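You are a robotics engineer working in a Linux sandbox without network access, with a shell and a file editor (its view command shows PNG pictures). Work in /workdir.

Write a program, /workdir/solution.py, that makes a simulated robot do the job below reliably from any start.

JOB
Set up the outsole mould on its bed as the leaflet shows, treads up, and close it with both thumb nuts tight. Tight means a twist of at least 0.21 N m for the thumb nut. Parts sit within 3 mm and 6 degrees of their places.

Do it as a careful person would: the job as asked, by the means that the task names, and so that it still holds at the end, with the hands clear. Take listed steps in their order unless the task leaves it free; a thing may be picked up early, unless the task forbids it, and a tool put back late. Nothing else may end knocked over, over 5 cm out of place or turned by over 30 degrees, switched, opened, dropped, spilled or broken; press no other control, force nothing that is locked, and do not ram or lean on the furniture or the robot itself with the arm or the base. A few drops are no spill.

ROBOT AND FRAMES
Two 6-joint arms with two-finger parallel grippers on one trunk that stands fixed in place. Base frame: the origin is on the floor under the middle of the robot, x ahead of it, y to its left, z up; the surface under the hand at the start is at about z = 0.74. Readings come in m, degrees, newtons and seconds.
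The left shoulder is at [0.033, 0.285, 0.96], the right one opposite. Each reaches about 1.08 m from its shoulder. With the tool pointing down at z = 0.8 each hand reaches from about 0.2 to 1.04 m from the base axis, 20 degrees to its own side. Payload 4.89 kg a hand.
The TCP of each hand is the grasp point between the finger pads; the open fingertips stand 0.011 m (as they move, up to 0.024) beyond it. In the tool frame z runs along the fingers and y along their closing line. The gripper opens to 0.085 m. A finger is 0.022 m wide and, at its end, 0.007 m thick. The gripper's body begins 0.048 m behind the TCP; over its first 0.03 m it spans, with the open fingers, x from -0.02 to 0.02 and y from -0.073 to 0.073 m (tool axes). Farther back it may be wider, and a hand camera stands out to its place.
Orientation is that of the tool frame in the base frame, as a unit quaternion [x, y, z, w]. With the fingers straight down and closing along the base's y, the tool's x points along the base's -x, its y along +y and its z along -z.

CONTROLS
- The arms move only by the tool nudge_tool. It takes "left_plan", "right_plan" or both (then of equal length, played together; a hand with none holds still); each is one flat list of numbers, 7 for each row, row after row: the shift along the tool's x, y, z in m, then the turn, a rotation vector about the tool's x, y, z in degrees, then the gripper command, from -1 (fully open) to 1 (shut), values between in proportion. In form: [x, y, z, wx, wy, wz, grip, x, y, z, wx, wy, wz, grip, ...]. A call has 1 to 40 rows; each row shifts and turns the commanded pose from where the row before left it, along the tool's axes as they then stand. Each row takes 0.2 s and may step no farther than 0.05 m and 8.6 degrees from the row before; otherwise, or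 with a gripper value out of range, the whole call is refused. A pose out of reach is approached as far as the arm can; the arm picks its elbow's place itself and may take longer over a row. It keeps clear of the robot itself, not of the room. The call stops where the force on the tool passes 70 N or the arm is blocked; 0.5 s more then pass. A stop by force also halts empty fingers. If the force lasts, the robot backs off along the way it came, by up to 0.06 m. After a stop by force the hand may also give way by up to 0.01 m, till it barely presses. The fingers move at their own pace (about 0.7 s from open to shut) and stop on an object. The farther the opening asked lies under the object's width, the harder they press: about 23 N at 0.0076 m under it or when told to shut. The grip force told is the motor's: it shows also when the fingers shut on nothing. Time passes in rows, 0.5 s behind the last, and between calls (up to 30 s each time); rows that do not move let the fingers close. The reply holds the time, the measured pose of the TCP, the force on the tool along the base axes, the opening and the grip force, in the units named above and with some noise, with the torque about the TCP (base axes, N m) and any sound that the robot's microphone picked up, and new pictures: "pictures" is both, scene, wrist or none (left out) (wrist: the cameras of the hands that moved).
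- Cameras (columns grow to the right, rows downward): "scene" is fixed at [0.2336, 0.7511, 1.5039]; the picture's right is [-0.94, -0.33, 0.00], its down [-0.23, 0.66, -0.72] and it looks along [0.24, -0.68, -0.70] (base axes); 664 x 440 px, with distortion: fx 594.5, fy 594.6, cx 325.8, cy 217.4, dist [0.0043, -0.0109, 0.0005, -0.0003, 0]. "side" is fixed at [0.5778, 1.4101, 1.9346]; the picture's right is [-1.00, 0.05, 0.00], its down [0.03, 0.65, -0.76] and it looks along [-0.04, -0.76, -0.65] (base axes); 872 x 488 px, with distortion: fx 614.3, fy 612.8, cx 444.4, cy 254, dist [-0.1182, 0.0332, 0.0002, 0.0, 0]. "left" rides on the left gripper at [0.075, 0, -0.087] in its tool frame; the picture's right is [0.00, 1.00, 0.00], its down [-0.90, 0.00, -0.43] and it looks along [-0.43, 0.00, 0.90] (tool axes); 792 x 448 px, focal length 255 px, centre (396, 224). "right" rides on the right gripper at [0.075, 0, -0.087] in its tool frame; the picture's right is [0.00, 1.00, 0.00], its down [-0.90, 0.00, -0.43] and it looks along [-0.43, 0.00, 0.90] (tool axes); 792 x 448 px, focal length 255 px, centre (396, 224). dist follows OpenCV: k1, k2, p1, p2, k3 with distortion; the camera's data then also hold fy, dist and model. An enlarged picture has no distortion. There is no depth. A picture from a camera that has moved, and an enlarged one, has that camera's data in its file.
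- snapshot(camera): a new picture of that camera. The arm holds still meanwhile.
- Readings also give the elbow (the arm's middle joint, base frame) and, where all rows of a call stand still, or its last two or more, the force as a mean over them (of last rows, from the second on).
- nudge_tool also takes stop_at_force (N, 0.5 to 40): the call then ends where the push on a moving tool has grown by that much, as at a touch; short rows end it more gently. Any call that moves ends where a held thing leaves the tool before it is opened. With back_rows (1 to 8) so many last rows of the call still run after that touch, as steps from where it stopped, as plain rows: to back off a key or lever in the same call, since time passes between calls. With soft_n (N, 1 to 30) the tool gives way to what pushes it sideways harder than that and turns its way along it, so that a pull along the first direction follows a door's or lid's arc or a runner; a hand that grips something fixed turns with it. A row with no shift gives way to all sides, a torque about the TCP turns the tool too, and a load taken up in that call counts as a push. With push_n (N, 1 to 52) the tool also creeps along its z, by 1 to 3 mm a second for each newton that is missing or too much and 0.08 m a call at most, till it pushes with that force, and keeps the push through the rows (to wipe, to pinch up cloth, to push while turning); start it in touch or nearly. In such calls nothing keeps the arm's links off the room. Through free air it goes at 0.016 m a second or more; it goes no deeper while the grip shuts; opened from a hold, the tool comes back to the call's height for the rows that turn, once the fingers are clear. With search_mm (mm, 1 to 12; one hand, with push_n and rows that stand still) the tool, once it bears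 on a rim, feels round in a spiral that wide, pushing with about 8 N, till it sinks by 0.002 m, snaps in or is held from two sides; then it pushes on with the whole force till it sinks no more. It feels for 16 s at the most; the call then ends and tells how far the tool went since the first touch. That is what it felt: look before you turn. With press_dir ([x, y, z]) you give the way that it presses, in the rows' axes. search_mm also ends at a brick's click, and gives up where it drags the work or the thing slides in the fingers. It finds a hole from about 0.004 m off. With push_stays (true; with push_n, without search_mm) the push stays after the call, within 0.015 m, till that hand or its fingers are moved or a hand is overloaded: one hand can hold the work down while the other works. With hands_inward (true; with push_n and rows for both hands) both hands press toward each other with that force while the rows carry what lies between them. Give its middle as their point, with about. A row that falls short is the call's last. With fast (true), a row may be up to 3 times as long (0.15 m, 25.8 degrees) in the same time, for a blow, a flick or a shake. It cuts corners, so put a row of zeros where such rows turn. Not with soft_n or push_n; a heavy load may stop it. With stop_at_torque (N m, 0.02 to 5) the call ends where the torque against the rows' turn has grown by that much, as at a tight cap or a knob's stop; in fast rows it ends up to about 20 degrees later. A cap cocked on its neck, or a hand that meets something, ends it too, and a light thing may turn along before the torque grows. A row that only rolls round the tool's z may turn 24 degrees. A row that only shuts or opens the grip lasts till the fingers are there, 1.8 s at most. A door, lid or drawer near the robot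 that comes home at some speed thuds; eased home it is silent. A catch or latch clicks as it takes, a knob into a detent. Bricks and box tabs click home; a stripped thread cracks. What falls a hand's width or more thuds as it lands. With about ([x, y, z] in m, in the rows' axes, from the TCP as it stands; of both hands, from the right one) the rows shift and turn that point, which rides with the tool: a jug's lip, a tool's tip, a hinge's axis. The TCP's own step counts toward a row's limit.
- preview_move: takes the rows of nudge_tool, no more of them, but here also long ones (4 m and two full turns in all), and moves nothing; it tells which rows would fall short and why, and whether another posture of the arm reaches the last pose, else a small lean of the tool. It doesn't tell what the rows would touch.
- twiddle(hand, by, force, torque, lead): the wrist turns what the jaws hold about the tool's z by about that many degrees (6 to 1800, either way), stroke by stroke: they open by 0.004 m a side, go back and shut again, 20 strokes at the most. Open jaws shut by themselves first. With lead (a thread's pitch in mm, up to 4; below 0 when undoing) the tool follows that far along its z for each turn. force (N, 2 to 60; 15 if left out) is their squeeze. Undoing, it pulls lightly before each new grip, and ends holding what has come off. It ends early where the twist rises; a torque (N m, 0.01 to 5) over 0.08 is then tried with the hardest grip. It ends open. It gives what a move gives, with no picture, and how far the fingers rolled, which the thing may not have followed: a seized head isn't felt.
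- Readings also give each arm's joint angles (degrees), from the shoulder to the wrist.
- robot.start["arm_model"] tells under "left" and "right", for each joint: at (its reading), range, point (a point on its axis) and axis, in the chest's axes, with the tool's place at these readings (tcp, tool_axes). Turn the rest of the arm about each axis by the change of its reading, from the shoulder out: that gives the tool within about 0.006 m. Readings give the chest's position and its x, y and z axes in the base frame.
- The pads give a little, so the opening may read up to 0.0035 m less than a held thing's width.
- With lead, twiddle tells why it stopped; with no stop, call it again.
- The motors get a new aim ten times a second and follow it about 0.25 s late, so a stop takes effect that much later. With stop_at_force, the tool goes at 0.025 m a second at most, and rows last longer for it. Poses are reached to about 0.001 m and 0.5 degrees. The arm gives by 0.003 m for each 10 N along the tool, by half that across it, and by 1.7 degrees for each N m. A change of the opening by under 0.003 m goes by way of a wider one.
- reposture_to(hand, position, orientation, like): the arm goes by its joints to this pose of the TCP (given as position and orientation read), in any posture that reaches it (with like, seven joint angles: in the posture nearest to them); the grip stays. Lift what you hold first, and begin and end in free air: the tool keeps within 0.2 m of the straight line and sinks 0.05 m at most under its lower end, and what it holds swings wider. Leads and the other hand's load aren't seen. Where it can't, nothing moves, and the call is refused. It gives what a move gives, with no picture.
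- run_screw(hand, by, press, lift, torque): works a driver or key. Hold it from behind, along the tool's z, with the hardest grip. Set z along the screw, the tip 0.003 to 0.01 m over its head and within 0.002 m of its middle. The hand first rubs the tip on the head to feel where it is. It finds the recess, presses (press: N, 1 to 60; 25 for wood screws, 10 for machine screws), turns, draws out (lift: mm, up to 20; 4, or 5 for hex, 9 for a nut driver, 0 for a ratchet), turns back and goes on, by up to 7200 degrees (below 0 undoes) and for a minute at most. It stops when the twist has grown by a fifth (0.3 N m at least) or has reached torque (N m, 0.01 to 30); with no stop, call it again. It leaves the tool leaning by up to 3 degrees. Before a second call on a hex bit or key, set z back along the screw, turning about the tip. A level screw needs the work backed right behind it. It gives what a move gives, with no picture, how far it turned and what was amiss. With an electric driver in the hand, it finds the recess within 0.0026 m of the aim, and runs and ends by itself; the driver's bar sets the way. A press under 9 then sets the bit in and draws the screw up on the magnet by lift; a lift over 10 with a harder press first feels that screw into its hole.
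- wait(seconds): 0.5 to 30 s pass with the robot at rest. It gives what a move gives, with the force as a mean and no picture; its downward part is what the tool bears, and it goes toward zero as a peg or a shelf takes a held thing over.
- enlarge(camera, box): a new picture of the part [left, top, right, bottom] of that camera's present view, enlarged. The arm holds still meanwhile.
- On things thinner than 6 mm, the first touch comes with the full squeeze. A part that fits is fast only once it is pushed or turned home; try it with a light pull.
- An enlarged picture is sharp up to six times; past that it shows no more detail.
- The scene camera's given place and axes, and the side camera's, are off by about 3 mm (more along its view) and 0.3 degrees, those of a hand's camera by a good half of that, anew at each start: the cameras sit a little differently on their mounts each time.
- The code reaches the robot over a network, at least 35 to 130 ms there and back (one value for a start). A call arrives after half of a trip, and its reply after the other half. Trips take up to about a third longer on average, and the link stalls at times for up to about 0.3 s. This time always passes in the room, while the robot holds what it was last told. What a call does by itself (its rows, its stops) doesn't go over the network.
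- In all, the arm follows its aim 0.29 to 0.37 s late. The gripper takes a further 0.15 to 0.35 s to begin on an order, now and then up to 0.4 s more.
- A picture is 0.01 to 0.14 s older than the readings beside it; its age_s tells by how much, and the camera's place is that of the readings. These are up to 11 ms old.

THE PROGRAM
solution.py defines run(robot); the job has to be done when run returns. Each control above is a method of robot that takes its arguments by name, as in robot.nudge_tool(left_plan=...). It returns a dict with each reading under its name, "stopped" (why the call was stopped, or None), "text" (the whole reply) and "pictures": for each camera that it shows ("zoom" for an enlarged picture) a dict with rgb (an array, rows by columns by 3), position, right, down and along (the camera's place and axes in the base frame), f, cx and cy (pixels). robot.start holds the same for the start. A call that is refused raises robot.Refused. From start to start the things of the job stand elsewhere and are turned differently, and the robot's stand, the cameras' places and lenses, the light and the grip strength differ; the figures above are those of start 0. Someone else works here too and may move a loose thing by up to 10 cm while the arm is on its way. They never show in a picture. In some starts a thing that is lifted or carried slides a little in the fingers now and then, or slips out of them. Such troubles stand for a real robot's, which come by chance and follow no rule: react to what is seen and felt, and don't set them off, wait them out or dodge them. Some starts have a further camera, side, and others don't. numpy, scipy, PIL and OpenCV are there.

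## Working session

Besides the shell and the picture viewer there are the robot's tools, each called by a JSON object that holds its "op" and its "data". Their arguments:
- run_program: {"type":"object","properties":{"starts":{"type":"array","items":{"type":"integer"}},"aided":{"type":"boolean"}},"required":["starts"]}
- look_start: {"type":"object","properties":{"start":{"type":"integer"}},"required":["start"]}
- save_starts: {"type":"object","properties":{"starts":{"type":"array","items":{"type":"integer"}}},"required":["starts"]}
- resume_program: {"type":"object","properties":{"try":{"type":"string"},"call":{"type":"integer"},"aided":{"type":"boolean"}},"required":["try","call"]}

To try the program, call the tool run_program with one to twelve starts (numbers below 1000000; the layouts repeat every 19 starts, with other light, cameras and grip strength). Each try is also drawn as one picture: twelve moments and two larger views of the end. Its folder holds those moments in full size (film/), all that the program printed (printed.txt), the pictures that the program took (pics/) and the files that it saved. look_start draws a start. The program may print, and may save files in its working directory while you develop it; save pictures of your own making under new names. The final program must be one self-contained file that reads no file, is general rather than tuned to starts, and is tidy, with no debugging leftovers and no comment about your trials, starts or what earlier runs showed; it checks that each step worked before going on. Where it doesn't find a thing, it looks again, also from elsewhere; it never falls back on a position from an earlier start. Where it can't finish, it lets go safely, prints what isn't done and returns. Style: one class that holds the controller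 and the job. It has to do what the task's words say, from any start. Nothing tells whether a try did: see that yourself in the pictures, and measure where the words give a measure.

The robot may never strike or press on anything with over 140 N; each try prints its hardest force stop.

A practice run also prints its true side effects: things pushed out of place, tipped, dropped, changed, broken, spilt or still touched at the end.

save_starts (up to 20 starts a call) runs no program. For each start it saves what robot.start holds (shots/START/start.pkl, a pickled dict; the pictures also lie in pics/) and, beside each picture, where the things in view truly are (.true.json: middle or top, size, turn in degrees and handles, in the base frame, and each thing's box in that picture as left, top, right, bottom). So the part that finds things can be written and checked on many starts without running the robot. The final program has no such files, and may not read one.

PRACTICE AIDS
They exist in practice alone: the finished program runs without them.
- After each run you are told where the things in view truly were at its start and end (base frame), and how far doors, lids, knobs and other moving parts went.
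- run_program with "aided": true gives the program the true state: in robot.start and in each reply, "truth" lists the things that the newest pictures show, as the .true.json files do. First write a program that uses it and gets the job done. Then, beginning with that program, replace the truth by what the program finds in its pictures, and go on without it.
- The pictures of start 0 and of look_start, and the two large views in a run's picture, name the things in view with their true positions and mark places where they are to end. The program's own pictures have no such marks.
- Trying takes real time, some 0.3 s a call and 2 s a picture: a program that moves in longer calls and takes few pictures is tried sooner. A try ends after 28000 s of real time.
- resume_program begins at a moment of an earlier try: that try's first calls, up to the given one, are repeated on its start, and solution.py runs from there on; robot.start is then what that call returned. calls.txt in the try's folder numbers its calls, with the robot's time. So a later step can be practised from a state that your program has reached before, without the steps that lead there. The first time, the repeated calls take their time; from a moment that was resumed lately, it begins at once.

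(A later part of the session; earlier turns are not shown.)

```bash
cd /workdir; cat src/a_geometry.py src/b_shapes.py
```

```text
"""Sets up the outsole mould as its leaflet shows and closes it with both thumb nuts.

The hand cameras are calibrated on the bed. Parts are found, and measured on the table, in the
fingers and in their places, by fitting their edges to pictures. Poses are 4 x 4 matrices in the
base frame, in metres; the drawings of the parts are in millimetres.
"""
import re
from collections import Counter
from contextlib import suppress
from functools import lru_cache
from itertools import compress, islice, product
from types import SimpleNamespace as Record

import cv2
import numpy as np
from scipy.fft import fft2, ifft2
from scipy.interpolate import splev, splprep
from scipy.optimize import linprog
from scipy.spatial.transform import Rotation

MM = 1e-3
UP = np.array([0.0, 0.0, 1.0])
MIRROR = np.diag([1.0, 1.0, -1.0, 1.0])
FLAT = 1e3


# ---------------------------------------------------------------- poses

def pose(position=(0, 0, 0), turn=(0, 0, 0)):
    """A pose from a position and a rotation vector in degrees."""
    matrix = np.eye(4)
    matrix[:3, :3] = cv2.Rodrigues(np.radians(np.array(turn, float)))[0]
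    matrix[:3, 3] = position
    return matrix


def spin(degrees):
    return pose(turn=(0, 0, degrees))


def raised(matrix, height):
    return pose((0, 0, height)) @ matrix


def inverse(matrix):
    return np.linalg.inv(matrix)


def apply(matrix, points):
    return np.asarray(points) @ matrix[:3, :3].T + matrix[:3, 3]


def unit(vectors):
    return vectors / (np.linalg.norm(vectors, axis=-1, keepdims=True) + 1e-12)


def turn_of(matrix):
    return Rotation.from_matrix(matrix[:3, :3]).as_rotvec(degrees=True)


def angle_between(a, b):
    return np.degrees(np.arccos(np.clip(unit(a) @ unit(b), -1, 1)))


def lean_of(matrix):
    return angle_between(matrix[:3, 2], UP)


def apart(a, b):
    return np.linalg.norm(a[:3, 3] - b[:3, 3])


def screw(step):
    """The pose for a small step: three shifts in metres, three turns in radians."""
    return pose(step[:3], np.degrees(step[3:]))


# ---------------------------------------------------------------- drawings of the parts

def circle(radius, x=0.0, y=0.0):
    angle = np.linspace(0, 2 * np.pi, 48, endpoint=False)
    return np.c_[x + radius * np.cos(angle), y + radius * np.sin(angle)]


def box(x0, x1, y0, y1):
    return np.array([(x0, y0), (x1, y0), (x1, y1), (x0, y1)], float)


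def along(outline, spacing):
    """Evenly spaced points of a counter-clockwise outline, and its outward normals there."""
    loop = np.vstack([outline, outline[:1]])
    run = np.r_[0, np.cumsum(np.linalg.norm(np.diff(loop, axis=0), axis=1))]
    count = max(16, int(run[-1] / spacing))
    at = (np.arange(count) + 0.5) * run[-1] / count
    before, points, after = (np.c_[np.interp(at + d, run, loop[:, 0]), np.interp(at + d, run, loop[:, 1])]
                             for d in (-0.3, 0, 0.3))
    return points, unit(after - before)[:, ::-1] * (1, -1)


def sole(inset):
    """The outline of the bed's pocket (heel at -x), shrunk by inset."""
    knots = [(83.9, 3.8), (82, 15), (74, 26.1), (58, 33.6), (38, 36), (18, 33.9), (-6, 29.6), (-18, 28.7),
             (-42, 29.9), (-62, 26.2), (-76, 17.5), (-83.1, 0), (-76, -17.5), (-62, -26.1), (-42, -29.7),
             (-18, -28.6), (-6, -29.5), (18, -33.6), (28, -34.4), (48, -31.7), (67, -23.8), (80, -12.3),
             (83.9, 3.8)]
    curve = splprep(np.array(knots).T, s=0, per=True)[0]
    points, normals = along(np.array(splev(np.linspace(0, 1, 400, endpoint=False), curve)).T, 0.5)
    return points - inset * normals


def edge_rows(points, normals, z, face, flare, shade, soft=False):
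    """Edge samples: point, normal within the face, the face's side (+-z), how much the wall behind the edge
    flares out, +1 or -1 if the edge is known to get lighter or darker along the normal, and whether it is soft."""
    return np.c_[points, np.full(len(points), z), normals, np.tile((face, flare, shade, soft), (len(points), 1))]


def rim(outline, z, face=1, shade=0, spacing=2.0, flare=0.0):
    return edge_rows(*along(outline, spacing), z, face, flare, shade)


def shoulder(outline, z, face, flare):
    """The soft edge between a wall and its chamfer, which shows only in outline."""
    return edge_rows(*along(outline, 1.2), z, face, flare, 0, soft=True)


def mark(outline, z, face=1, shade=0, spacing=2.0):
    """An edge within a face, which shows only from that side."""
    return rim(outline, z, face, shade, spacing, FLAT)


def tread(outline):
    """Both edges of the dark wavy ribs within the outline of an insert."""
    y = np.arange(-36, 36, 2.0)
    phase = 2 * np.pi * (y + 0.15) / 23.3
    normals = unit(np.c_[np.ones_like(y), -2.1 * 2 * np.pi / 23.3 * np.cos(phase)])
    rows = np.vstack([edge_rows(np.c_[x + 2.1 * np.sin(phase) + 1.39 * side, y], side * normals, 15.5, 1, FLAT, 1)
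                      for x in np.delete(-79.85 + 7.2 * np.arange(23), (7, 15)) for side in (-1, 1)])
    depth = np.array([cv2.pointPolygonTest(outline.astype(np.float32), tuple(row[:2]), True) for row in rows])
    return rows[(depth > 3) & (np.hypot(*(rows[:, :2] - BUTTON_HOLE).T) > 12.5)]


def make_shape(name, prisms, edges=(), barrels=(), grips=(), colour=None, patches=(), origin=(0, 0), seat=0, hinge=0):
    """A shape about its own origin, which lies at origin and height seat in the bed's frame.

    prisms: (outline, foot, top) that make up its body; barrels: (radius, foot, top) of a round part;
    grips: (x, y, direction of closing, width, depth below the top); patches: spots that show its colour;
    hinge: the direction of the axis about which it can be tipped to stand on its side.
    """
    shift = np.array([*origin, 0.0])
    solids, hull = [], []
    for outline, foot, top in prisms:
        outline = outline - shift[:2]
        corner = outline.min(0) - 40
        inside = np.ones(np.ceil((outline.max(0) + 40 - corner) * 2).astype(int)[::-1], np.uint8)
        cv2.fillPoly(inside, [np.round((outline - corner) * 2).astype(np.int32)], 0)
        solids.append(Record(corner=corner * MM, foot=foot * MM, top=top * MM,
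                             distance=cv2.distanceTransform(inside, cv2.DIST_L2, 5) * 0.5 * MM))
        points = along(outline, 8)[0]
        hull += [np.c_[points, np.full(len(points), z)] * MM for z in (foot, top)]
    rows, top = np.vstack(edges) if edges else np.zeros((0, 9)), max(prism[2] for prism in prisms)
    return Record(name=name, solids=solids, hull=np.vstack(hull), colour=colour,
                  size=np.linalg.norm(np.vstack(hull), axis=1).max(), height=top * MM,
                  points=(rows[:, :3] - shift) * MM, normals=np.c_[rows[:, 3:5], np.zeros(len(rows))],
                  face=rows[:, 5], flare=rows[:, 6], shade=rows[:, 7], soft=rows[:, 8] > 0,
                  barrels=np.array(barrels) * MM, round=len(barrels) > 0, home=pose(np.array([*origin, seat]) * MM),
                  patches=(np.reshape(patches, (-1, 3)) - shift) * MM, hinge=spin(hinge)[:3, 0],
                  grips=[Record(point=(np.array([x, y, top - depth / 2]) - shift) * MM, bite=depth / 2 * MM,
                                closing=spin(direction)[:3, 0], width=width * MM)
                         for x, y, direction, width, depth in grips])


def make_insert(name, x0, x1, hinge, grips, holes=()):
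    outline = sole(1.6)
    outline = outline[(outline[:, 0] >= x0) & (outline[:, 0] <= x1)]
    edges = [tread(outline), rim(outline, 14.6), rim(outline, 0.4, -1)]
    edges += [mark(hole, z, face) for hole in holes for z, face in ((15, 1), (0, -1))]
    return make_shape(name, [(outline, 0, 16)], edges, grips=grips, colour="steel", origin=((x0 + x1) / 2, 0),
                      patches=[(x, y, 15) for x, y in circle(15, (x0 + x1) / 2)[::3]], seat=BED_TOP - POCKET,
                      hinge=hinge)


def make_ring(name, side, colour):
    inner = sole(0)
    inner = inner[inner[:, 1] * side > 0.5]
    inner = inner[np.argsort(-np.arctan2(inner[:, 1] * side, inner[:, 0]))]
    outer = np.array([(99.6, 0.4), (99.6, 57), (95, 61.6), (-95, 61.6), (-99.6, 57), (-99.6, 0.4)]) * (1, side)
    outline = np.vstack([inner, outer])[::side]
    edges = [rim(outline, 19.8, spacing=3), rim(outline, 0.3, -1, spacing=8)]
    edges += [mark(circle(7, x, 47 * side), 20) for x in (-78, 78)]
    grips = [(-11, 45.3 * side, 90, 33.4, 7.5), (36, 48.3 * side, 90, 27.5, 7.5), (-44, 45.5 * side, 90, 33, 7.5)]
    return make_shape(name, [(outline, 0, 20)], edges, grips=grips, colour=colour, origin=(0, 31 * side),
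                      patches=[(x, 50 * side, 20) for x in range(-60, 61, 20)], seat=BED_TOP)


def make_lid():
    quarter = np.array([(135.6, 6), (132.5, 14.5), (124, 17.6), (99.6, 17.6), (99.6, 57), (95, 61.6)])
    half = np.vstack([quarter, quarter[::-1] * (-1, 1)])
    outline, handle = np.vstack([half, -half]), box(-22, 34, -10, 10)
    holes = [circle(7.15, *at) for at in PIN_HOLES] + [circle(5.8, *at) for at in STUDS]
    edges = [rim(outline, 6.8, spacing=5), rim(handle, 32.3), mark(circle(6.8, *SPRUE_HOLE), 7, spacing=0.7)]
    edges += [mark(hole, 7) for hole in holes]
    return make_shape("lid", [(outline, 0, 7), (handle, 7, 33)], edges, seat=BED_TOP + 20, colour="black",
                      grips=[(2, 0, 90, 20, 20), (6, 0, 0, 56, 20)], patches=[(x, 0, 33) for x in (-14, 6, 26)])


def make_round(name, barrels, edges, depth, colour, patch_radius):
    radius, bottom, top = barrels[0]
    return make_shape(name, [(circle(r), foot, top) for r, foot, top in barrels], edges, barrels,
                      [(0, 0, direction, 2 * radius, depth) for direction in range(0, 180, 15)], colour,
                      [(x, y, z) for x, y in circle(patch_radius)[::8] for z in np.linspace(bottom + 2, top - 2, 3)])


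def make_bed():
    plate, chamfer = box(-145, 145, -75, 75), 0.8
    edges = [rim(plate, BED_TOP - chamfer, shade=1, spacing=6), mark(sole(0.3), BED_TOP - chamfer, shade=1, spacing=4)]
    edges += [mark(circle(6.8, *at), BED_TOP - chamfer, shade=1) for at in PIN_HOLES]
    edges += [mark(circle(3, *at), STUD_TOP, shade=-1) for at in STUDS]
    bolts = [(circle(5, x, y), 0, BED_TOP + 3) for x in (-135, 135) for y in (-63, 63)]
    studs = [(circle(4, *at), 0, STUD_TOP) for at in STUDS]
    return make_shape("bed", [(plate, 0, BED_TOP)] + studs + bolts, edges)


TABLE = 0.74
BED_TOP, STUD_TOP, POCKET, PIN_DEPTH = 25, 64.8, 6, 12
PIN_HOLES = [(-78, 47), (78, 47), (-78, -47), (78, -47)]
STUDS = [(-118, 0), (118, 0)]
BUTTON_HOLE, SPRUE_HOLE = (-0.9, 0), (-60, 0)

BED = make_bed()
HEEL = make_insert("heel insert", -81.6, -29.2, 90, [(-55.3, 0, 0, 52, 8), (-42, 0, 90, 56.6, 8)])
ARCH = make_insert("arch insert", -28.3, 26.8, -5.6, [(-16, 0, 90, 56.5, 8), (-0.7, 0, 0, 55, 8)],
                   [circle(8.6, *BUTTON_HOLE)])
TOE = make_insert("toe insert", 27.5, 82.4, -90, [(55, 3, 0, 54.7, 8), (40.5, 0.8, 90, 67.2, 8)])
BLUE_RING = make_ring("blue side ring", 1, "blue")
YELLOW_RING = make_ring("yellow side ring", -1, "yellow")
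LID = make_lid()
BUTTON = make_round("size button", [(7.5, 0, 19)], [rim(circle(7.4), 18.6), rim(circle(7.4), 0.7, -1)],
                    8, "orange", 5.5)
PIN = make_round("guide pin", [(5.95, 3.6, 42.4), (4.2, 0, 46)],
                 [rim(circle(4.2), 45.6, flare=0.6), shoulder(circle(5.9), 42.4, 1, 0.6),
                  rim(circle(4.2), 0.4, -1, flare=0.6), shoulder(circle(5.9), 3.6, -1, 0.6)], 22, "steel", 2)
BUSH = make_round("sprue bush", [(11, 7, 19), (6, 0, 7)],
                  [rim(circle(10.8), 18.8), mark(circle(5), 19), rim(circle(10.9), 7.2, -1), mark(circle(5.5), 0, -1)],
                  9.5, "yellow", 8)
NUT = make_round("thumb nut", [(14.7, 5, 16), (9, 0, 5)],
                 [rim(circle(14.6), 15.7), mark(circle(4.4), 16), rim(circle(14.6), 5.3, -1),
                  mark(circle(9), 0, -1), mark(circle(4.4), 0, -1)], 10, "black", 10)

INSERTS = (HEEL, ARCH, TOE)

# Bounds on a colour's tint: its lightness, red against green and red against blue.
COLOURS = {"steel": ((-1.3, -0.25, -0.6), (9, 0.2, 0.35)), "black": ((-9, -0.3, -0.6), (-0.55, 0.25, 0.3)),
           "blue": ((-9, -9, -9), (9, 0, -0.25)), "yellow": ((-9, -0.2, 0.15), (9, 0.37, 9)),
           "orange": ((-9, 0.3, 0.3), (9, 9, 9))}


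def make_seat(shape, at=(0, 0), height=0, entry=0, drop=0, thread=0, on=None):
    """A part's place, on the bed or on another part. Entry is how far above it the part first engages. The last
    of the way may be a drop, where the fingers cannot follow, or a thread."""
    return Record(shape=shape, pose=pose(np.array([*at, height]) * MM) @ shape.home, entry=entry * MM,
                  drop=drop * MM, thread=thread * MM, on=on)


# The steps of the leaflet, in its order.
SEATS = ([make_seat(HEEL, entry=POCKET), make_seat(TOE, entry=POCKET), make_seat(ARCH, entry=16),
          make_seat(BUTTON, BUTTON_HOLE, BED_TOP - POCKET, entry=16, drop=7, on=ARCH)]
         + [make_seat(PIN, at, BED_TOP - PIN_DEPTH, entry=PIN_DEPTH) for at in PIN_HOLES]
         + [make_seat(ring, entry=46 - PIN_DEPTH) for ring in (BLUE_RING, YELLOW_RING)]
         + [make_seat(LID, entry=21), make_seat(BUSH, SPRUE_HOLE, BED_TOP + 20, entry=7, on=LID)]
         + [make_seat(NUT, at, BED_TOP + 27, entry=STUD_TOP - BED_TOP - 27, thread=8) for at in STUDS])
THREAD_PITCH = 1.25

# A nut is tight at 0.21 N m. It is turned with up to TWIST, and has to stand PROOF_TWIST, well clear of the noise.
TWIST, PROOF_TWIST = 0.4, 0.3

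# What stands fixed at the station, in the bed's frame, and the walls behind it and at its toe end.
LEAFLET_PROFILE = np.array([(190, 0), (410, 0), (410, 275), (360, 275), (190, 35)], float)
FIXTURES = [(make_shape("pin rack", [(box(180, 438, 20, 62), 0, 16)]), np.eye(4)),
            (make_shape("trial outsoles", [(box(350, 535, 205, 390), 0, 10)]), np.eye(4)),
            (make_shape("leaflet", [(LEAFLET_PROFILE, -165, 345)]), pose(turn=np.full(3, 120 / np.sqrt(3))))]
SIDE_WALL, BACK_WALL = 0.6, 0.42


def distance_to(shape, matrix, points):
    """How far each point is from the body of the shape at that pose; 0 inside."""
    local = apply(inverse(matrix), points)
    nearest = np.full(local.shape[:-1], np.inf)
    for solid in shape.solids:
        cell = (local[..., :2] - solid.corner) / (0.5 * MM)
        index = np.clip(cell.round(), 0, np.array(solid.distance.shape[::-1]) - 1).astype(int)
        beyond = np.maximum(np.linalg.norm(cell - index, axis=-1) - 1, 0) * 0.5 * MM
        over = np.maximum(0, np.maximum(local[..., 2] - solid.top, solid.foot - local[..., 2]))
        nearest = np.minimum(nearest, np.hypot(solid.distance[index[..., 1], index[..., 0]] + beyond, over))
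    return nearest


def resting(shape, tilt):
    """The pose of the shape on the table at the origin, tipped by that angle."""
    matrix = pose(turn=tilt * shape.hinge)
    return raised(matrix, TABLE - apply(matrix, shape.hull)[:, 2].min())


def rests(shape):
    """The ways in which the shape may come to lie on the table, upright first."""
    tilts = (0, 90, -90, 180) if shape in (BUSH, NUT) else (0, 90) if shape.round else (0, 180)[:1 + (shape in INSERTS)]
    return [resting(shape, tilt) for tilt in tilts]


def reversed_ends(shape, matrix):
    """The pose of a round shape turned end for end, with its main barrel in the same place."""
    return matrix @ pose((0, 0, shape.barrels[0][1:].sum()), (180, 0, 0))


def attitudes(shape, matrix):
    """Poses near the given one: slightly turned or shifted and, for a round shape, pointing in all directions."""
    centre, turns = middle(shape, matrix), np.vstack([np.zeros(3), np.eye(3), -np.eye(3)])
    poses = [pose(centre, turn * (20 if shape.round else 8)) @ pose(-centre) @ matrix for turn in turns]
    poses += [pose((x * MM, y * MM, 0)) @ matrix for x, y in circle(5)[::8]]
    if shape.round:
        ways = [(0, 0), (0, 180)] + [(yaw, 90) for yaw in range(0, 360, 30)]
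        poses += [pose(centre, (0, 0, yaw)) @ pose(turn=(tilt, 0, 0)) @ pose((0, 0, -shape.height / 2))
                  for yaw, tilt in ways] + [reversed_ends(shape, matrix)]
    return poses


def settled(shape, matrix, things):
    """The pose in which the shape would rest, at that spot, on the table and on the things."""
    hull, centre = apply(matrix, np.vstack([shape.hull, shape.hull * (0.6, 0.6, 1)])), middle(shape, matrix)
    heights = TABLE + np.arange(0.5, 80, 1.5) * MM
    columns = hull[:, None] * (1, 1, 0) + heights[:, None] * UP
    ground = np.max([(distance_to(other, at, columns) == 0) * heights for other, at in things], axis=(0, 2))
    arms = hull - centre
    lift, *tilt = linprog((1, 0, 0), -np.c_[np.ones(len(arms)), arms[:, 1], -arms[:, 0]],
                          hull[:, 2] - np.maximum(ground, TABLE), bounds=[(-1, 1), (-0.5, 0.5), (-0.5, 0.5)]).x
    return pose(centre + lift * UP, (*np.degrees(np.arctan(tilt)), 0)) @ pose(-centre) @ matrix


def is_buried(shape, matrix, things):
    """Whether the pose has the shape within one of the things, other than in a hole or in the bed's pocket."""
    if shape.round:
        centre, lying = middle(shape, matrix)[None], 30 < lean_of(matrix) < 150
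        return any(distance_to(other, at, centre) < 0.004 for other, at in things if lying or other.round)
    core = apply(matrix, shape.patches * (1, 1, 0.55))
    return any((distance_to(*thing, core) == 0).mean() > 0.2 for thing in things)


def middle(shape, matrix):
    return apply(matrix, (0, 0, shape.height / 2))
```

```bash
cd /workdir; cat src/c_robot.py src/d_vision.py
```

```text
# ---------------------------------------------------------------- the hand and the arm

OPEN, RELEASE, FINGER_CORNER = 0.085, 0.01, 0.0093
FINGERS_DOWN = pose(turn=(0, 180, 0))
CAMERA_MOUNT = pose((0.075, 0, -0.0873), (0, -25.5, 0)) @ spin(90)
SIDE = {"left": 1, "right": -1}
ARM_BASE = np.array([0.06, 0.42, 0.96])
WRIST_RADIUS, ROLL_RANGE, MOST_LEAN = 0.06, 168, 52
WAITING_PLACE = np.array([0.33, 0.39, 1.0])
WAITING_HAND = make_shape("waiting hand", [(box(-110, 110, -85, 85), -20, 450)])

# Views of the bed as (yaw, pitch, distance, shift aside), and spots to survey as (aside, ahead) of the bed.
CALIBRATION_VIEWS = [(0, 0, 0.31, 0), (0, -25, 0.21, 0.05), (-50, 10, 0.24, -0.12), (-100, 0, 0.19, 0.03),
                     (-20, 0, 0.2, 0.14), (55, -15, 0.3, -0.08), (110, 0, 0.22, 0.06)]
SURVEY_SPOTS = [(0.12, y) for y in (0.22, 0.07, -0.08, -0.23)] + [(0.36, y) for y in (-0.23, -0.08, 0.07, 0.22)]
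THREE_SIDES = [(-0.07, 0), (0, -30), (0.07, 0)]

# Heights above the table at which a fallen part may lie.
LEVELS = (0, 0.012, 0.024, 0.036, 0.05)
RETRIES, NUT_VISITS = 6, 5

# A way of setting a part in that is more unwelcome than this is taken only if there is no other.
AWKWARD = 11


def fingertip(opening):
    """How far the fingertips stand beyond the TCP; they swing forward as they close."""
    return np.sqrt(0.05715 ** 2 - (opening / 2 - 0.0053) ** 2) - 0.0326


@lru_cache(maxsize=None)
def hand_spheres(opening):
    """Spheres (x, y, z, radius in the tool frame) that fill the hand at that opening."""
    half, tip = opening / 2 / MM, fingertip(opening) / MM
    finger = [(x, half + 3.6, tip - z, 3.6) for x in (-7.7, -3.9, 0, 3.9, 7.7) for z in (3.4, 8, 14, 20, 27, 34)]
    finger += [(x, half + 9, tip - z, 5) for x in (-3.5, 3.5) for z in (11, 18, 26, 34)]
    finger += [(x, half + y, tip - 47, 9) for x in (-9, 0, 9) for y in (7, 22)]
    finger += [(x, (1 - t) * (half + 22) + t * 61, (1 - t) * (tip - 47) - t * 72, 12) for x in (-6, 6)
               for t in (0.33, 0.67, 1)]
    finger.append((0, 18, -70, 22))
    body = [(0, 0, z, 40) for z in (-100, -130, -165, -200)] + [(0, 0, -250, 52)]
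    cameras = [(81, 0, -99, 22), (52, 0, -113, 14), (-42, 0, -92, 20), (-42, 0, -112, 20)]
    return np.vstack([finger, np.array(finger) * (1, -1, 1, 1), body, cameras]) * MM


def arm_posture(hand, tools):
    """For tool poses (n x 4 x 4): the reach that is left, the last joint's angle and the wrist's spheres."""
    base = ARM_BASE * (1, SIDE[hand], 1)
    wrist = tools[:, :3, 3] - 0.242 * tools[:, :3, 2] - base
    span = np.maximum(np.hypot(wrist[:, 0], wrist[:, 1]), 0.135)
    heading = np.arctan2(wrist[:, 1], wrist[:, 0]) + SIDE[hand] * np.arcsin(0.134 / span)
    across = np.c_[-np.sin(heading), np.cos(heading), np.zeros(len(heading))]
    ahead = unit(np.cross(tools[:, :3, 2], across))
    knuckle = wrist - 0.1 * ahead
    stretch = np.linalg.norm(knuckle + SIDE[hand] * 0.134 * across, axis=1)
    roll = np.degrees(np.arctan2((tools[:, :3, 1] * ahead).sum(1), -(tools[:, :3, 0] * ahead).sum(1)))
    centres = np.stack([knuckle + SIDE[hand] * out * across for out in (0, 0.075, 0.147)], 1) + base
    return np.minimum(0.817 - stretch, stretch - 0.17), roll, centres


def tool_pose(position, yaw=0.0, pitch=0.0):
    """Fingers down, turned by yaw about the vertical and leaning by pitch about their closing line."""
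    return pose(position, (0, 0, yaw)) @ pose(turn=(0, pitch, 0)) @ FINGERS_DOWN


def viewpoint(point, yaw, pitch, distance, aside=0.0):
    """The tool pose whose camera has the point that far off, and clear of the fingers in its picture."""
    within = CAMERA_MOUNT[:3, 3] + distance * unit(np.array([-0.18, 0, 1])) + (0, aside, 0)
    return tool_pose(point, yaw, pitch) @ pose(-within)


def grasps(shape, matrix):
    """Ways to grip the shape where it lies: the tool's pose, the width gripped and how unwelcome the way is."""
    if shape.round and lean_of(matrix) > 10:
        yield from corner_grasps(shape, matrix)
    if lean_of(matrix) > (170 if shape.round else 120):
        matrix = reversed_ends(shape, matrix) if shape.round else matrix @ pose((0, 0, shape.height)) @ MIRROR
    on_side = shape.round and lean_of(matrix) > 10
    floor = max(TABLE, apply(matrix, shape.hull)[:, 2].min())
    grips = side_grips(shape, matrix) if on_side else top_grips(shape, matrix)
    pitches = (0, 15, -15, 30, -30, 45, -45)
    slants = list(product(pitches, (0, 0.006, -0.006, 0.01, -0.01) if on_side else [0]))
    slants += [(0, 0.006), (0, -0.006)] * (shape.round and not on_side)
    for (point, closing, width, bite, cost), sense, (pitch, aside) in product(grips, (1, -1), slants):
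        if abs(closing[2]) < 0.6:
            tool = frame_at(point, sense * closing, np.cross(unit(np.cross(UP, closing)), closing))
            tool = tool @ pose(turn=(0, pitch, 0)) @ pose((aside, 0, bite - fingertip(width)))
            lowest = lowest_point(tool, hand_spheres(width))
            levels = [floor + 0.0015, floor + 0.003, floor + 0.0045] + [point[2] - 0.002] * int(on_side)
            for lift in {max(0, level - lowest) for level in levels}:
                if not on_side or pads_meet(shape, inverse(raised(tool, lift)) @ matrix, width):
                    yield raised(tool, lift), width, cost + (abs(pitch) / 15) ** 1.5 + 0.5 * (lift + abs(aside)) / MM


def top_grips(shape, matrix):
    """The shape's own grips, each as point, direction of closing, width, bite and cost."""
    return [(apply(matrix, grip.point), matrix[:3, :3] @ grip.closing, grip.width, grip.bite,
             0.4 * rank * (not shape.round)) for rank, grip in enumerate(shape.grips)]


def side_grips(shape, matrix):
    """Grips on a round part on its side. It may have rolled against other things, so it can be taken across
    or from end to end, a pin also askew."""
    grip, centre, axis = shape.grips[0], middle(shape, matrix), matrix[:3, 2]
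    point = apply(matrix, grip.point)
    grips = [(at, unit(np.cross(UP, axis)), grip.width, grip.bite, 0)
             for at in ([point, centre, 2 * centre - point] if shape is PIN else [point])]
    grips += [(centre, apply(spin(skew), axis), shape.height, 0.005, 1 + abs(skew) / 5)
              for skew in ((0, 8, -8, 16, -16, 22, -22) if shape is PIN else [0])]
    return grips + [(centre, axis, shape.height, 0.007 - 0.4 * grip.width, 4)]


def pads_meet(shape, hold, width):
    """Whether the pads have enough of a round part between them: some of its axis, or both its ends."""
    (_, foot, top), lengthwise = shape.barrels[0], abs(hold[1, 2]) > 0.7
    heights = np.array([0, shape.height]) if lengthwise else np.linspace(foot + MM, top - MM, 9)
    x, _, z = apply(hold, heights[:, None] * UP).T
    outside = np.hypot(np.maximum(np.abs(x) - 0.007, 0), np.maximum(z - fingertip(width) + 0.004, 0)) - 0.004
    return outside.max() < shape.barrels[:, 0].min() - 0.003 if lengthwise else outside.min() < -0.0015


def corner_grasps(shape, matrix):
    """Diagonal grasps on a round part that has tipped over. The fingers stay clear of the table both when the part
    lies on its side and when it stands on the far end, so they can give it a quarter turn."""
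    radius, width = shape.barrels[0][0], shape.grips[0].width
    if lean_of(matrix) > 170:
        ends = equivalents(shape, matrix @ pose((0, 0, shape.height), (180, 0, 0)))
    else:
        ends = [matrix, reversed_ends(shape, matrix)][:1 + (shape is PIN)]
        ends = [frame_at(end[:3, 3], unit(np.cross(end[:3, 2], UP)), end[:3, 2]) for end in ends]
    tip = pose((FINGER_CORNER - radius, 0, max(FINGER_CORNER, shape.height - 0.02)), (0, -135, 0))
    for end, roll in product(ends, (0, 180)):
        yield end @ tip @ spin(roll) @ pose((0, 0, -fingertip(width))), width, 2.0


def frame_at(point, y_axis, z_axis):
    matrix = pose(point)
    matrix[:3, :3] = np.c_[np.cross(y_axis, z_axis), y_axis, z_axis]
    return matrix


def lowest_point(tool, spheres):
    return (apply(tool, spheres[:, :3])[:, 2] - spheres[:, 3]).min()


def equivalents(shape, matrix):
    """All poses in which the shape fills the same place."""
    poses = [matrix @ spin(angle) for angle in (range(0, 360, 15) if shape.round else [0])]
    return poses + [reversed_ends(shape, at) for at in poses if shape is PIN]


def is_coaxial(grasp):
    """Whether rolling the tool turns the gripped part about its own axis."""
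    return lean_of(grasp.hold) > 176 and np.hypot(*grasp.hold[:2, 3]) < 0.003


def is_alike(grasp, other):
    """Whether two grasps have the same hand hold the same part in about the same way."""
    return grasp.hand == other.hand and grasp.part.shape is other.part.shape \
        and np.trace(grasp.hold[:3, :3].T @ other.hold[:3, :3]) > 2.9


def leanings(grasp, matrix):
    """The equivalent poses of a gripped part, and how far the fingers lean from the vertical in each."""
    poses = np.array(equivalents(grasp.part.shape, matrix))
    return poses, np.degrees(np.arccos(np.clip(-(poses @ inverse(grasp.hold))[:, 2, 2], -1, 1)))


def yaw_and_lean(tool):
    """The tool's turn about its fingers, and the rotation vector by which they then lean from the vertical."""
    upright = tool @ FINGERS_DOWN
    yaw = np.degrees(np.arctan2(upright[1, 0] - upright[0, 1], upright[0, 0] + upright[1, 1]))
    return yaw, turn_of(upright @ spin(-yaw))


def glide(start, goal, extra_turn=0.0, step=0.04, step_degrees=8.0):
    """Tool poses on the straight line from start to goal, with a gentle start and stop."""
    (yaw0, lean0), (yaw1, lean1) = yaw_and_lean(start), yaw_and_lean(goal)
    sweep, tilt = (yaw1 - yaw0 + 180) % 360 - 180 + extra_turn, np.linalg.norm(lean1 - lean0)
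    need = max(apart(start, goal) / step, np.hypot(abs(sweep) + 0.4 * tilt, tilt) / step_degrees)
    count = int(np.ceil(need)) + (2 if need > 0.5 else 0)
    pace = np.minimum(np.minimum(np.arange(1, count + 1), np.arange(count, 0, -1)), 3)
    return [pose(start[:3, 3] + t * (goal[:3, 3] - start[:3, 3]), lean0 + t * (lean1 - lean0))
            @ spin(yaw0 + t * sweep) @ FINGERS_DOWN for t in np.cumsum(pace) / pace.sum()]


# ---------------------------------------------------------------- pictures

def project(view, points):
    local = apply(inverse(view.camera), points)
    return local[..., :2] / np.maximum(local[..., 2:], 1e-3) * view.f + view.centre


def in_frame(view, pixels, border=3):
    return ((pixels > border) & (pixels < np.array(view.rgb.shape[1::-1]) - 1 - border)).all(-1)


def sample(view, pixels, blur):
    """Colours at the pixels (rows x columns x 2) of the picture, smoothed over about blur pixels."""
    level = max(0, int(round(2 * np.log2(max(blur, 0.1) / 0.8))))
    if level not in view.blurred:
        view.blurred[level] = cv2.GaussianBlur(view.rgb.astype(np.uint16) * 256, (0, 0), 0.8 * 2 ** (level / 2))
    return cv2.remap(view.blurred[level], pixels.astype(np.float32), None, cv2.INTER_LINEAR,
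                     borderMode=cv2.BORDER_REPLICATE).astype(np.float32) / 256


def behind_hand(view, points):
    """Which points the camera's own hand hides."""
    spheres = hand_spheres(view.opening)
    spheres = spheres[spheres[:, 2] > -0.08]
    centres = apply(view.tool, spheres[:, :3]) - view.camera[:3, 3]
    rays = points - view.camera[:3, 3]
    depth = unit(rays) @ centres.T
    hits = (centres ** 2).sum(1) - depth ** 2 < (spheres[:, 3] + 0.8 * MM) ** 2
    return (hits & (depth < np.linalg.norm(rays, axis=1)[:, None] + 3 * MM)).any(1)


def behind_things(view, points):
    """Which points the things that are known to stand in the view hide."""
    rays = points[:, None] + np.array([[1.5], [4], [8], [16], [30]]) * MM * unit(view.camera[:3, 3] - points)[:, None]
    hidden = np.zeros(len(points), bool)
    for shape, matrix in view.things:
        hidden |= (distance_to(shape, matrix, rays) == 0).any(1)
    return hidden


def visible_edges(shape, matrix, eye):
    """Points of the edges that show from eye, the directions across and along them, and their shades."""
    local_eye = apply(inverse(matrix), eye)
    to_eye = local_eye - shape.points
    face, wall = to_eye[:, 2] * shape.face, (to_eye * shape.normals).sum(1)
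    flared = wall + shape.flare * face
    shows = np.where(shape.soft, wall * flared < 0, (face > 0) | (flared > 0))
    points, normals, shade = shape.points[shows], shape.normals[shows], shape.shade[shows]
    tangents = np.cross(UP, normals)
    for radius, foot, top in shape.barrels[:1]:
        off_axis = np.hypot(*local_eye[:2])
        if off_axis < 0.15 * abs(local_eye[2]):
            continue
        heights = np.arange(foot + MM, top, 2 * MM)
        for side in (-1, 1):
            angle = np.arctan2(local_eye[1], local_eye[0]) + side * np.arccos(radius / off_axis)
            outward = np.tile((np.cos(angle), np.sin(angle), 0), (len(heights), 1))
            points = np.vstack([points, radius * outward + heights[:, None] * UP])
            normals, tangents = np.vstack([normals, outward]), np.vstack([tangents, 0 * outward + UP])
            shade = np.r_[shade, 0 * heights]
    across = unit(np.cross(points - local_eye, tangents))
    across *= np.where((across * normals).sum(1) < 0, -1, 1)[:, None]
    return apply(matrix, points), across @ matrix[:3, :3].T, tangents @ matrix[:3, :3].T, shade


def find_edges(view, shape, matrix, reach):
    """Looks up to reach to either side of each visible edge point for the edge in the picture.

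    Gives the points, the directions looked along, the offsets found (nan for none) and the shades.
    """
    eye = view.camera[:3, 3]
    points, across, tangents, shade = visible_edges(shape, matrix, eye)
    keep = in_frame(view, project(view, points), 5) & ~behind_hand(view, points) & ~behind_things(view, points)
    points, across, tangents, shade = points[keep], across[keep], tangents[keep], shade[keep]
    if not len(points):
        return points, across, shade, shade
    pixel = np.mean((points - eye) @ view.camera[:3, 2]) / view.f
    reach = max(reach, 1.5 * pixel)
    step = max(reach / 10, pixel / 2)
    offsets = np.arange(-int(reach / step) - 2, int(reach / step) + 3) * step
    line = points[:, None] + offsets[:, None] * across[:, None]
    shift = max(0.4 * MM, pixel) * tangents[:, None]
    before, middle, after = (sample(view, project(view, line + k * shift), step / pixel) for k in (-1, 0, 1))
    profile = (before + middle + after) / 3
    slope = profile[:, 2:] - profile[:, :-2]
    strength = np.where(shade[:, None] == 0, np.linalg.norm(slope, axis=2) / np.sqrt(3), shade[:, None] * slope.mean(2))
    peaks = (strength[:, 1:-1] >= strength[:, :-2]) & (strength[:, 1:-1] > strength[:, 2:])
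    nearness = np.exp(-0.5 * (offsets[2:-2] / reach) ** 2)
    best = np.argmax(peaks * np.maximum(strength[:, 1:-1], 0) * nearness, axis=1)
    row = np.arange(len(best))
    low, peak, high = (strength[row, best + k] for k in range(3))
    offset = offsets[best + 2] + step * np.clip((high - low) / (2 * (2 * peak - low - high) + 1e-6), -0.5, 0.5)
    lengthwise = np.linalg.norm((after - before)[row, best + 2], axis=1) / np.sqrt(3) / np.linalg.norm(shift[0])
    found = peaks[row, best] & (peak > 2.5) & (lengthwise < 0.6 * peak / step)
    return points, across, np.where(found, offset, np.nan), shade


def lever(points, across, frame):
    """How much a step of the frame, in its own axes, moves each point along its direction."""
    local, direction = apply(inverse(frame), points), across @ frame[:3, :3]
    return np.c_[direction, np.cross(local, direction)]


def robust_step(matrix, offsets, scale, spread, so_far):
    """Solves matrix @ step = offsets despite outliers; so_far + step is held to within about spread."""
    step = np.zeros(matrix.shape[1])
    for widen in (4, 2, 1, 1):
        weights = 1 / (1 + ((offsets - matrix @ step) / (widen * scale)) ** 2) / (0.6 * MM) ** 2
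        step = np.linalg.solve((matrix.T * weights) @ matrix + np.diag(spread ** -2.0),
                               (matrix.T * weights) @ offsets - so_far / spread ** 2)
    return step


def spread_of(shifts, turns):
    return np.r_[np.array(shifts) * MM, np.radians(turns)]


# How far a part may be from where it is thought to be: on a level support, anywhere, and in the fingers.
RESTING, FREE = spread_of((20, 20, 0.01), (0.01, 0.01, 30)), spread_of((4, 4, 3), (5, 5, 10))
GRIPPED, SUNK = spread_of((0.5, 0.5, 0.3), (0.3, 0.5, 0.5)), spread_of((0.1, 0.7, 1.5), (0.1, 0.2, 0.2))
SWUNG = spread_of((2, 0.5, 2), (0.5, 4, 0.5))
SEATED = spread_of((2, 2, 2), (2, 2, 2))
WIDE = (6, 4, 3, 2, 1.2, 0.8)


def fit(views, shape, matrix, spread=RESTING, axes=np.eye(4), reaches=(3, 2, 1.2, 0.8)):
    """Moves the pose, by about spread along and about the given axes, until its edges meet the pictures'."""
    frame = axes.copy()
    frame[:3, 3] = middle(shape, matrix)
    within, moved = inverse(frame) @ matrix, np.zeros(6)
    for reach in np.array(reaches) * MM:
        points, across, offsets, _ = map(np.concatenate, zip(*(find_edges(view, shape, frame @ within, reach)
                                                               for view in views)))
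        found = np.isfinite(offsets)
        step = robust_step(lever(points[found], across[found], frame), offsets[found], reach / 4, spread, moved)
        frame, moved = frame @ screw(step), moved + step
    return frame @ within @ spin(-turn_of(inverse(matrix) @ frame @ within)[2] * shape.round)


def calibrate(views, bed):
    """The pose of the bed, and the place of each camera on its hand, that fit all these views of the bed."""
    mounts, moved = dict.fromkeys(SIDE, CAMERA_MOUNT), np.zeros(18)
    spread = np.r_[spread_of((20, 20, 5), (0.01, 0.01, 10)), np.tile(spread_of((2, 2, 4), (0.3, 0.3, 0.3)), 2)]
    for reach in np.array((6, 4, 3, 2, 1.2, 0.8, 0.8)) * MM:
        rows, offsets = [], []
        for view in views:
            view.camera = view.tool @ mounts[view.hand]
            points, across, offset, _ = find_edges(view, BED, bed, reach)
            levers = [lever(points, across, bed)]
            levers += [-lever(points, across, view.camera) * (hand == view.hand) for hand in SIDE]
            rows.append(np.hstack(levers)[np.isfinite(offset)])
            offsets.append(offset[np.isfinite(offset)])
        step = robust_step(np.vstack(rows), np.concatenate(offsets), reach / 4, spread, moved)
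        bed, moved = bed @ screw(step[:6]), moved + step
        mounts = {hand: mounts[hand] @ screw(own) for hand, own in zip(SIDE, step[6:].reshape(2, 6))}
    return bed, mounts


def edges_met(views, shape, matrix):
    """For each edge point in the views: whether the picture has an edge there, its direction and its shade."""
    _, across, offsets, shade = map(np.concatenate, zip(*(find_edges(view, shape, matrix, 1.5 * MM) for view in views)))
    enough = len(offsets) >= min(0.2 * len(shape.points), 50)
    return enough & (np.abs(np.nan_to_num(offsets, nan=1.0)) < 0.6 * MM), across, shade


def agreement(views, shape, matrix):
    """From 0 to 1, how much of the shape at that pose the pictures show."""
    met, _, shade = edges_met(views, shape, matrix)
    groups = [group for group in (shade == 0, shade != 0) if group.sum() > 0.1 * len(met)]
    return float(np.mean([met[group].mean() for group in groups] or 0))


def agreement_all_round(views, shape, matrix):
    """Like agreement, but edges of every direction count alike, so that no straight edge passes for a part.
    A shape with corners may lack two of the eight directions."""
    met, across, _ = edges_met(views, shape, matrix)
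    x, y = matrix[:2, 2 if shape.round else 0]
    sector = np.round((np.arctan2(across[:, 1], across[:, 0]) - np.arctan2(y, x)) / (np.pi / 4)) % 8
    shares = sorted(met[sector == k].sum() / ((sector == k).sum() + 1) for k in range(8))
    return float(np.mean(shares if shape.round else shares[2:]))


def top_evidence(views, shape, matrix):
    """Inserts have ribs on their top and the button its number; below, they are blank. Above 0 if the views
    bear the pose out in this, below 0 if they speak against it. Close and square views count most."""
    radii = (1, 2, 3, 4) if shape is BUTTON else (13, 16, 19) if shape in INSERTS else ()
    evidence = 0.0
    for view in views if radii else ():
        eye = apply(inverse(matrix), view.camera[:3, 3])
        top = eye[2] > shape.height / 2
        facing = abs(unit(eye - shape.height * top * UP)[2])
        pairs = [[((x + dx) * MM, y * MM, shape.height * top) for radius in radii for x, y in circle(radius)]
                 for dx in (-1.25, 1.25)]
        pixels = project(view, apply(matrix, pairs))
        if facing > 0.15 and in_frame(view, pixels).all():
            contrast = np.percentile(np.abs(np.diff(np.log(sample(view, pixels, 0.8).mean(2) + 5), axis=0)), 75)
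            weight = facing ** 2 * view.f / np.linalg.norm(eye)
            evidence += weight * min(contrast / 0.09 - 1, 1) * (1 if top else -1)
    return evidence


def right_way_round(views, shape, matrix):
    """Tells the ends of a plain cylinder apart: a button's top has the number, a pin's is the higher one."""
    wrong = top_evidence(views, shape, matrix) < 0 if shape is BUTTON else shape is PIN and lean_of(matrix) > 90
    return reversed_ends(shape, matrix) if wrong else matrix


def in_fingers(view, shape, held):
    """How well a held part shows, and its pose: as it was gripped, or else sunk or swung between the pads."""
    views, tool, pads = [view], view.tool, view.tool @ pose((0, 0, 0.012))
    gripped = fit(views, shape, held, GRIPPED, tool)
    doubts = [(gripped, 0.05 * abs((middle(shape, gripped) - middle(shape, held)) @ tool[:3, 0]) / MM)]
    for sink in np.arange(0.003, max(0.01, 2 * shape.grips[0].bite), 0.003):
        doubts.append((fit(views, shape, raised(held, -sink), SUNK, spin(yaw_and_lean(tool)[0])), 0.06))
    for sink, swing in product((0, 0.004), (0, -6, 6, -14, 14)):
        guess = raised(pads @ pose(turn=(0, swing, 0)) @ inverse(pads) @ held, -sink)
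        doubts.append((fit(views, shape, guess, SWUNG, tool), 0.28 if shape.round else 0.13))
    return max(((agreement(views, shape, at) - doubt, at) for at, doubt in doubts), key=lambda rival: rival[0])


def showing(views, shape, matrix):
    """The views that have a good part of the shape in their frame."""
    return [view for view in views if in_frame(view, project(view, apply(matrix, shape.hull))).mean() > 0.3]


def has_colour(views, shape, matrix):
    """Whether the shape's colour shows at that pose, judged against each picture's usual level."""
    ratios = []
    for view in views:
        pixels = project(view, apply(matrix, shape.patches))
        usual = np.percentile(view.rgb[::8, ::8], 70, axis=(0, 1))
        ratios += list((sample(view, pixels[None], 1)[0][in_frame(view, pixels)] + 5) / (usual + 5))
    if not ratios:
        return False
    red, green, blue = np.log(np.median(ratios, axis=0))
    tint, (low, high) = np.array([(red + green + blue) / 3, red - green, red - blue]), COLOURS[shape.colour]
    return bool((tint > low).all() and (tint < high).all())


def level_grid(x, y, height):
    return np.stack(np.broadcast_arrays(x, y[:, None], height), axis=2)


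def gradient_field(views, height, corner, cells, cell):
    """Directions of the edges on a level plane as complex numbers: with their sense, and doubled without."""
    x, y = (corner[k] + np.arange(cells[k]) * cell for k in (0, 1))
    fields, total = np.zeros((2, len(y), len(x)), np.complex64), np.full((len(y), len(x)), 1e-6, np.float32)
    for view in views:
        seen = 8 * np.argwhere(in_frame(view, project(view, level_grid(x[::8], y[::8], height))))
        if not len(seen):
            continue
        rows, columns = (slice(max(0, low - 8), high + 9) for low, high in zip(seen.min(0), seen.max(0)))
        grid, drop = level_grid(x[columns], y[rows], height), view.camera[2, 3] - height
        pixels = project(view, grid)
        colours = sample(view, pixels, 0.5 * cell * view.f / drop)
        slope = cv2.Sobel(colours, cv2.CV_32F, 1, 0, scale=0.25) + 1j * cv2.Sobel(colours, cv2.CV_32F, 0, 1, scale=0.25)
        grey, doubled = slope.mean(2), (slope ** 2).mean(2)
        weight = in_frame(view, pixels) * (drop / np.linalg.norm(grid - view.camera[:3, 3], axis=2)) ** 3
        fields[0, rows, columns] += weight * grey / (np.abs(grey) + 6)
        fields[1, rows, columns] += weight * doubled / (np.abs(doubled) + 36)
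        total[rows, columns] += weight
    return fields / total


def candidates(views, shape, rest, area, count):
    """The likeliest poses of the shape, lying as in rest but anywhere in the area (x0, y0, x1, y1)."""
    cell = (1 if shape.size < 0.06 else 2) * MM
    points, across, _, shade = visible_edges(shape, rest, rest[:3, 3] + 100 * UP)
    height = np.percentile(points[:, 2], 70)
    level = np.abs(points[:, 2] - height) < 4 * MM
    spots, normals = ((v[level, 0] + 1j * v[level, 1]) for v in (points - rest[:3, 3], across))
    shade = shade[level]
    half = int(np.abs(spots).max() / cell) + 2
    corner = np.array(area[:2]) - half * cell
    cells = [cv2.getOptimalDFTSize(int(extent / cell) + 2 * half) for extent in np.subtract(area[2:], area[:2])]
    spectra = [fft2(field) for field in gradient_field(views, height, corner, cells, cell)]
    groups = [(spectrum, members, power) for spectrum, members, power in zip(spectra, (shade != 0, shade == 0), (1, 2))
              if members.any()]
    sweep = 360 if not shape.round else 1 if abs(rest[2, 2]) > 0.99 else 180
    best, best_yaw = np.zeros((2, *cells[::-1]), np.float32)
    for yaw in np.arange(0, sweep, min(10, np.degrees(2.2 / half))):
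        turned = np.exp(1j * np.radians(yaw))
        column, row = (np.round(part(spots * turned / cell)).astype(int) for part in (np.real, np.imag))
        match = 0
        for spectrum, members, power in groups:
            template = np.zeros(cells[::-1], np.complex64)
            values = (normals * turned) ** power * np.where(shade == 0, 1, shade)
            np.add.at(template, (row[members], column[members]), values[members] / members.sum())
            match = match + spectrum * np.conj(fft2(template)) / len(groups)
        score = ifft2(match).real
        best_yaw[score > best], best = yaw, np.maximum(score, best)
    best[:half], best[-half:], best[:, :half], best[:, -half:] = 0, 0, 0, 0
    rows, columns = np.nonzero((best > 0.1) & (best == cv2.dilate(best, np.ones((7, 7), np.uint8))))
    order = np.argsort(-best[rows, columns])[:count]
    flat = pose((*-rest[:2, 3], 0)) @ rest
    return [pose((*(corner + cell * np.array([c, r])), 0), (0, 0, best_yaw[r, c])) @ flat
            for r, c in zip(rows[order], columns[order])]
```

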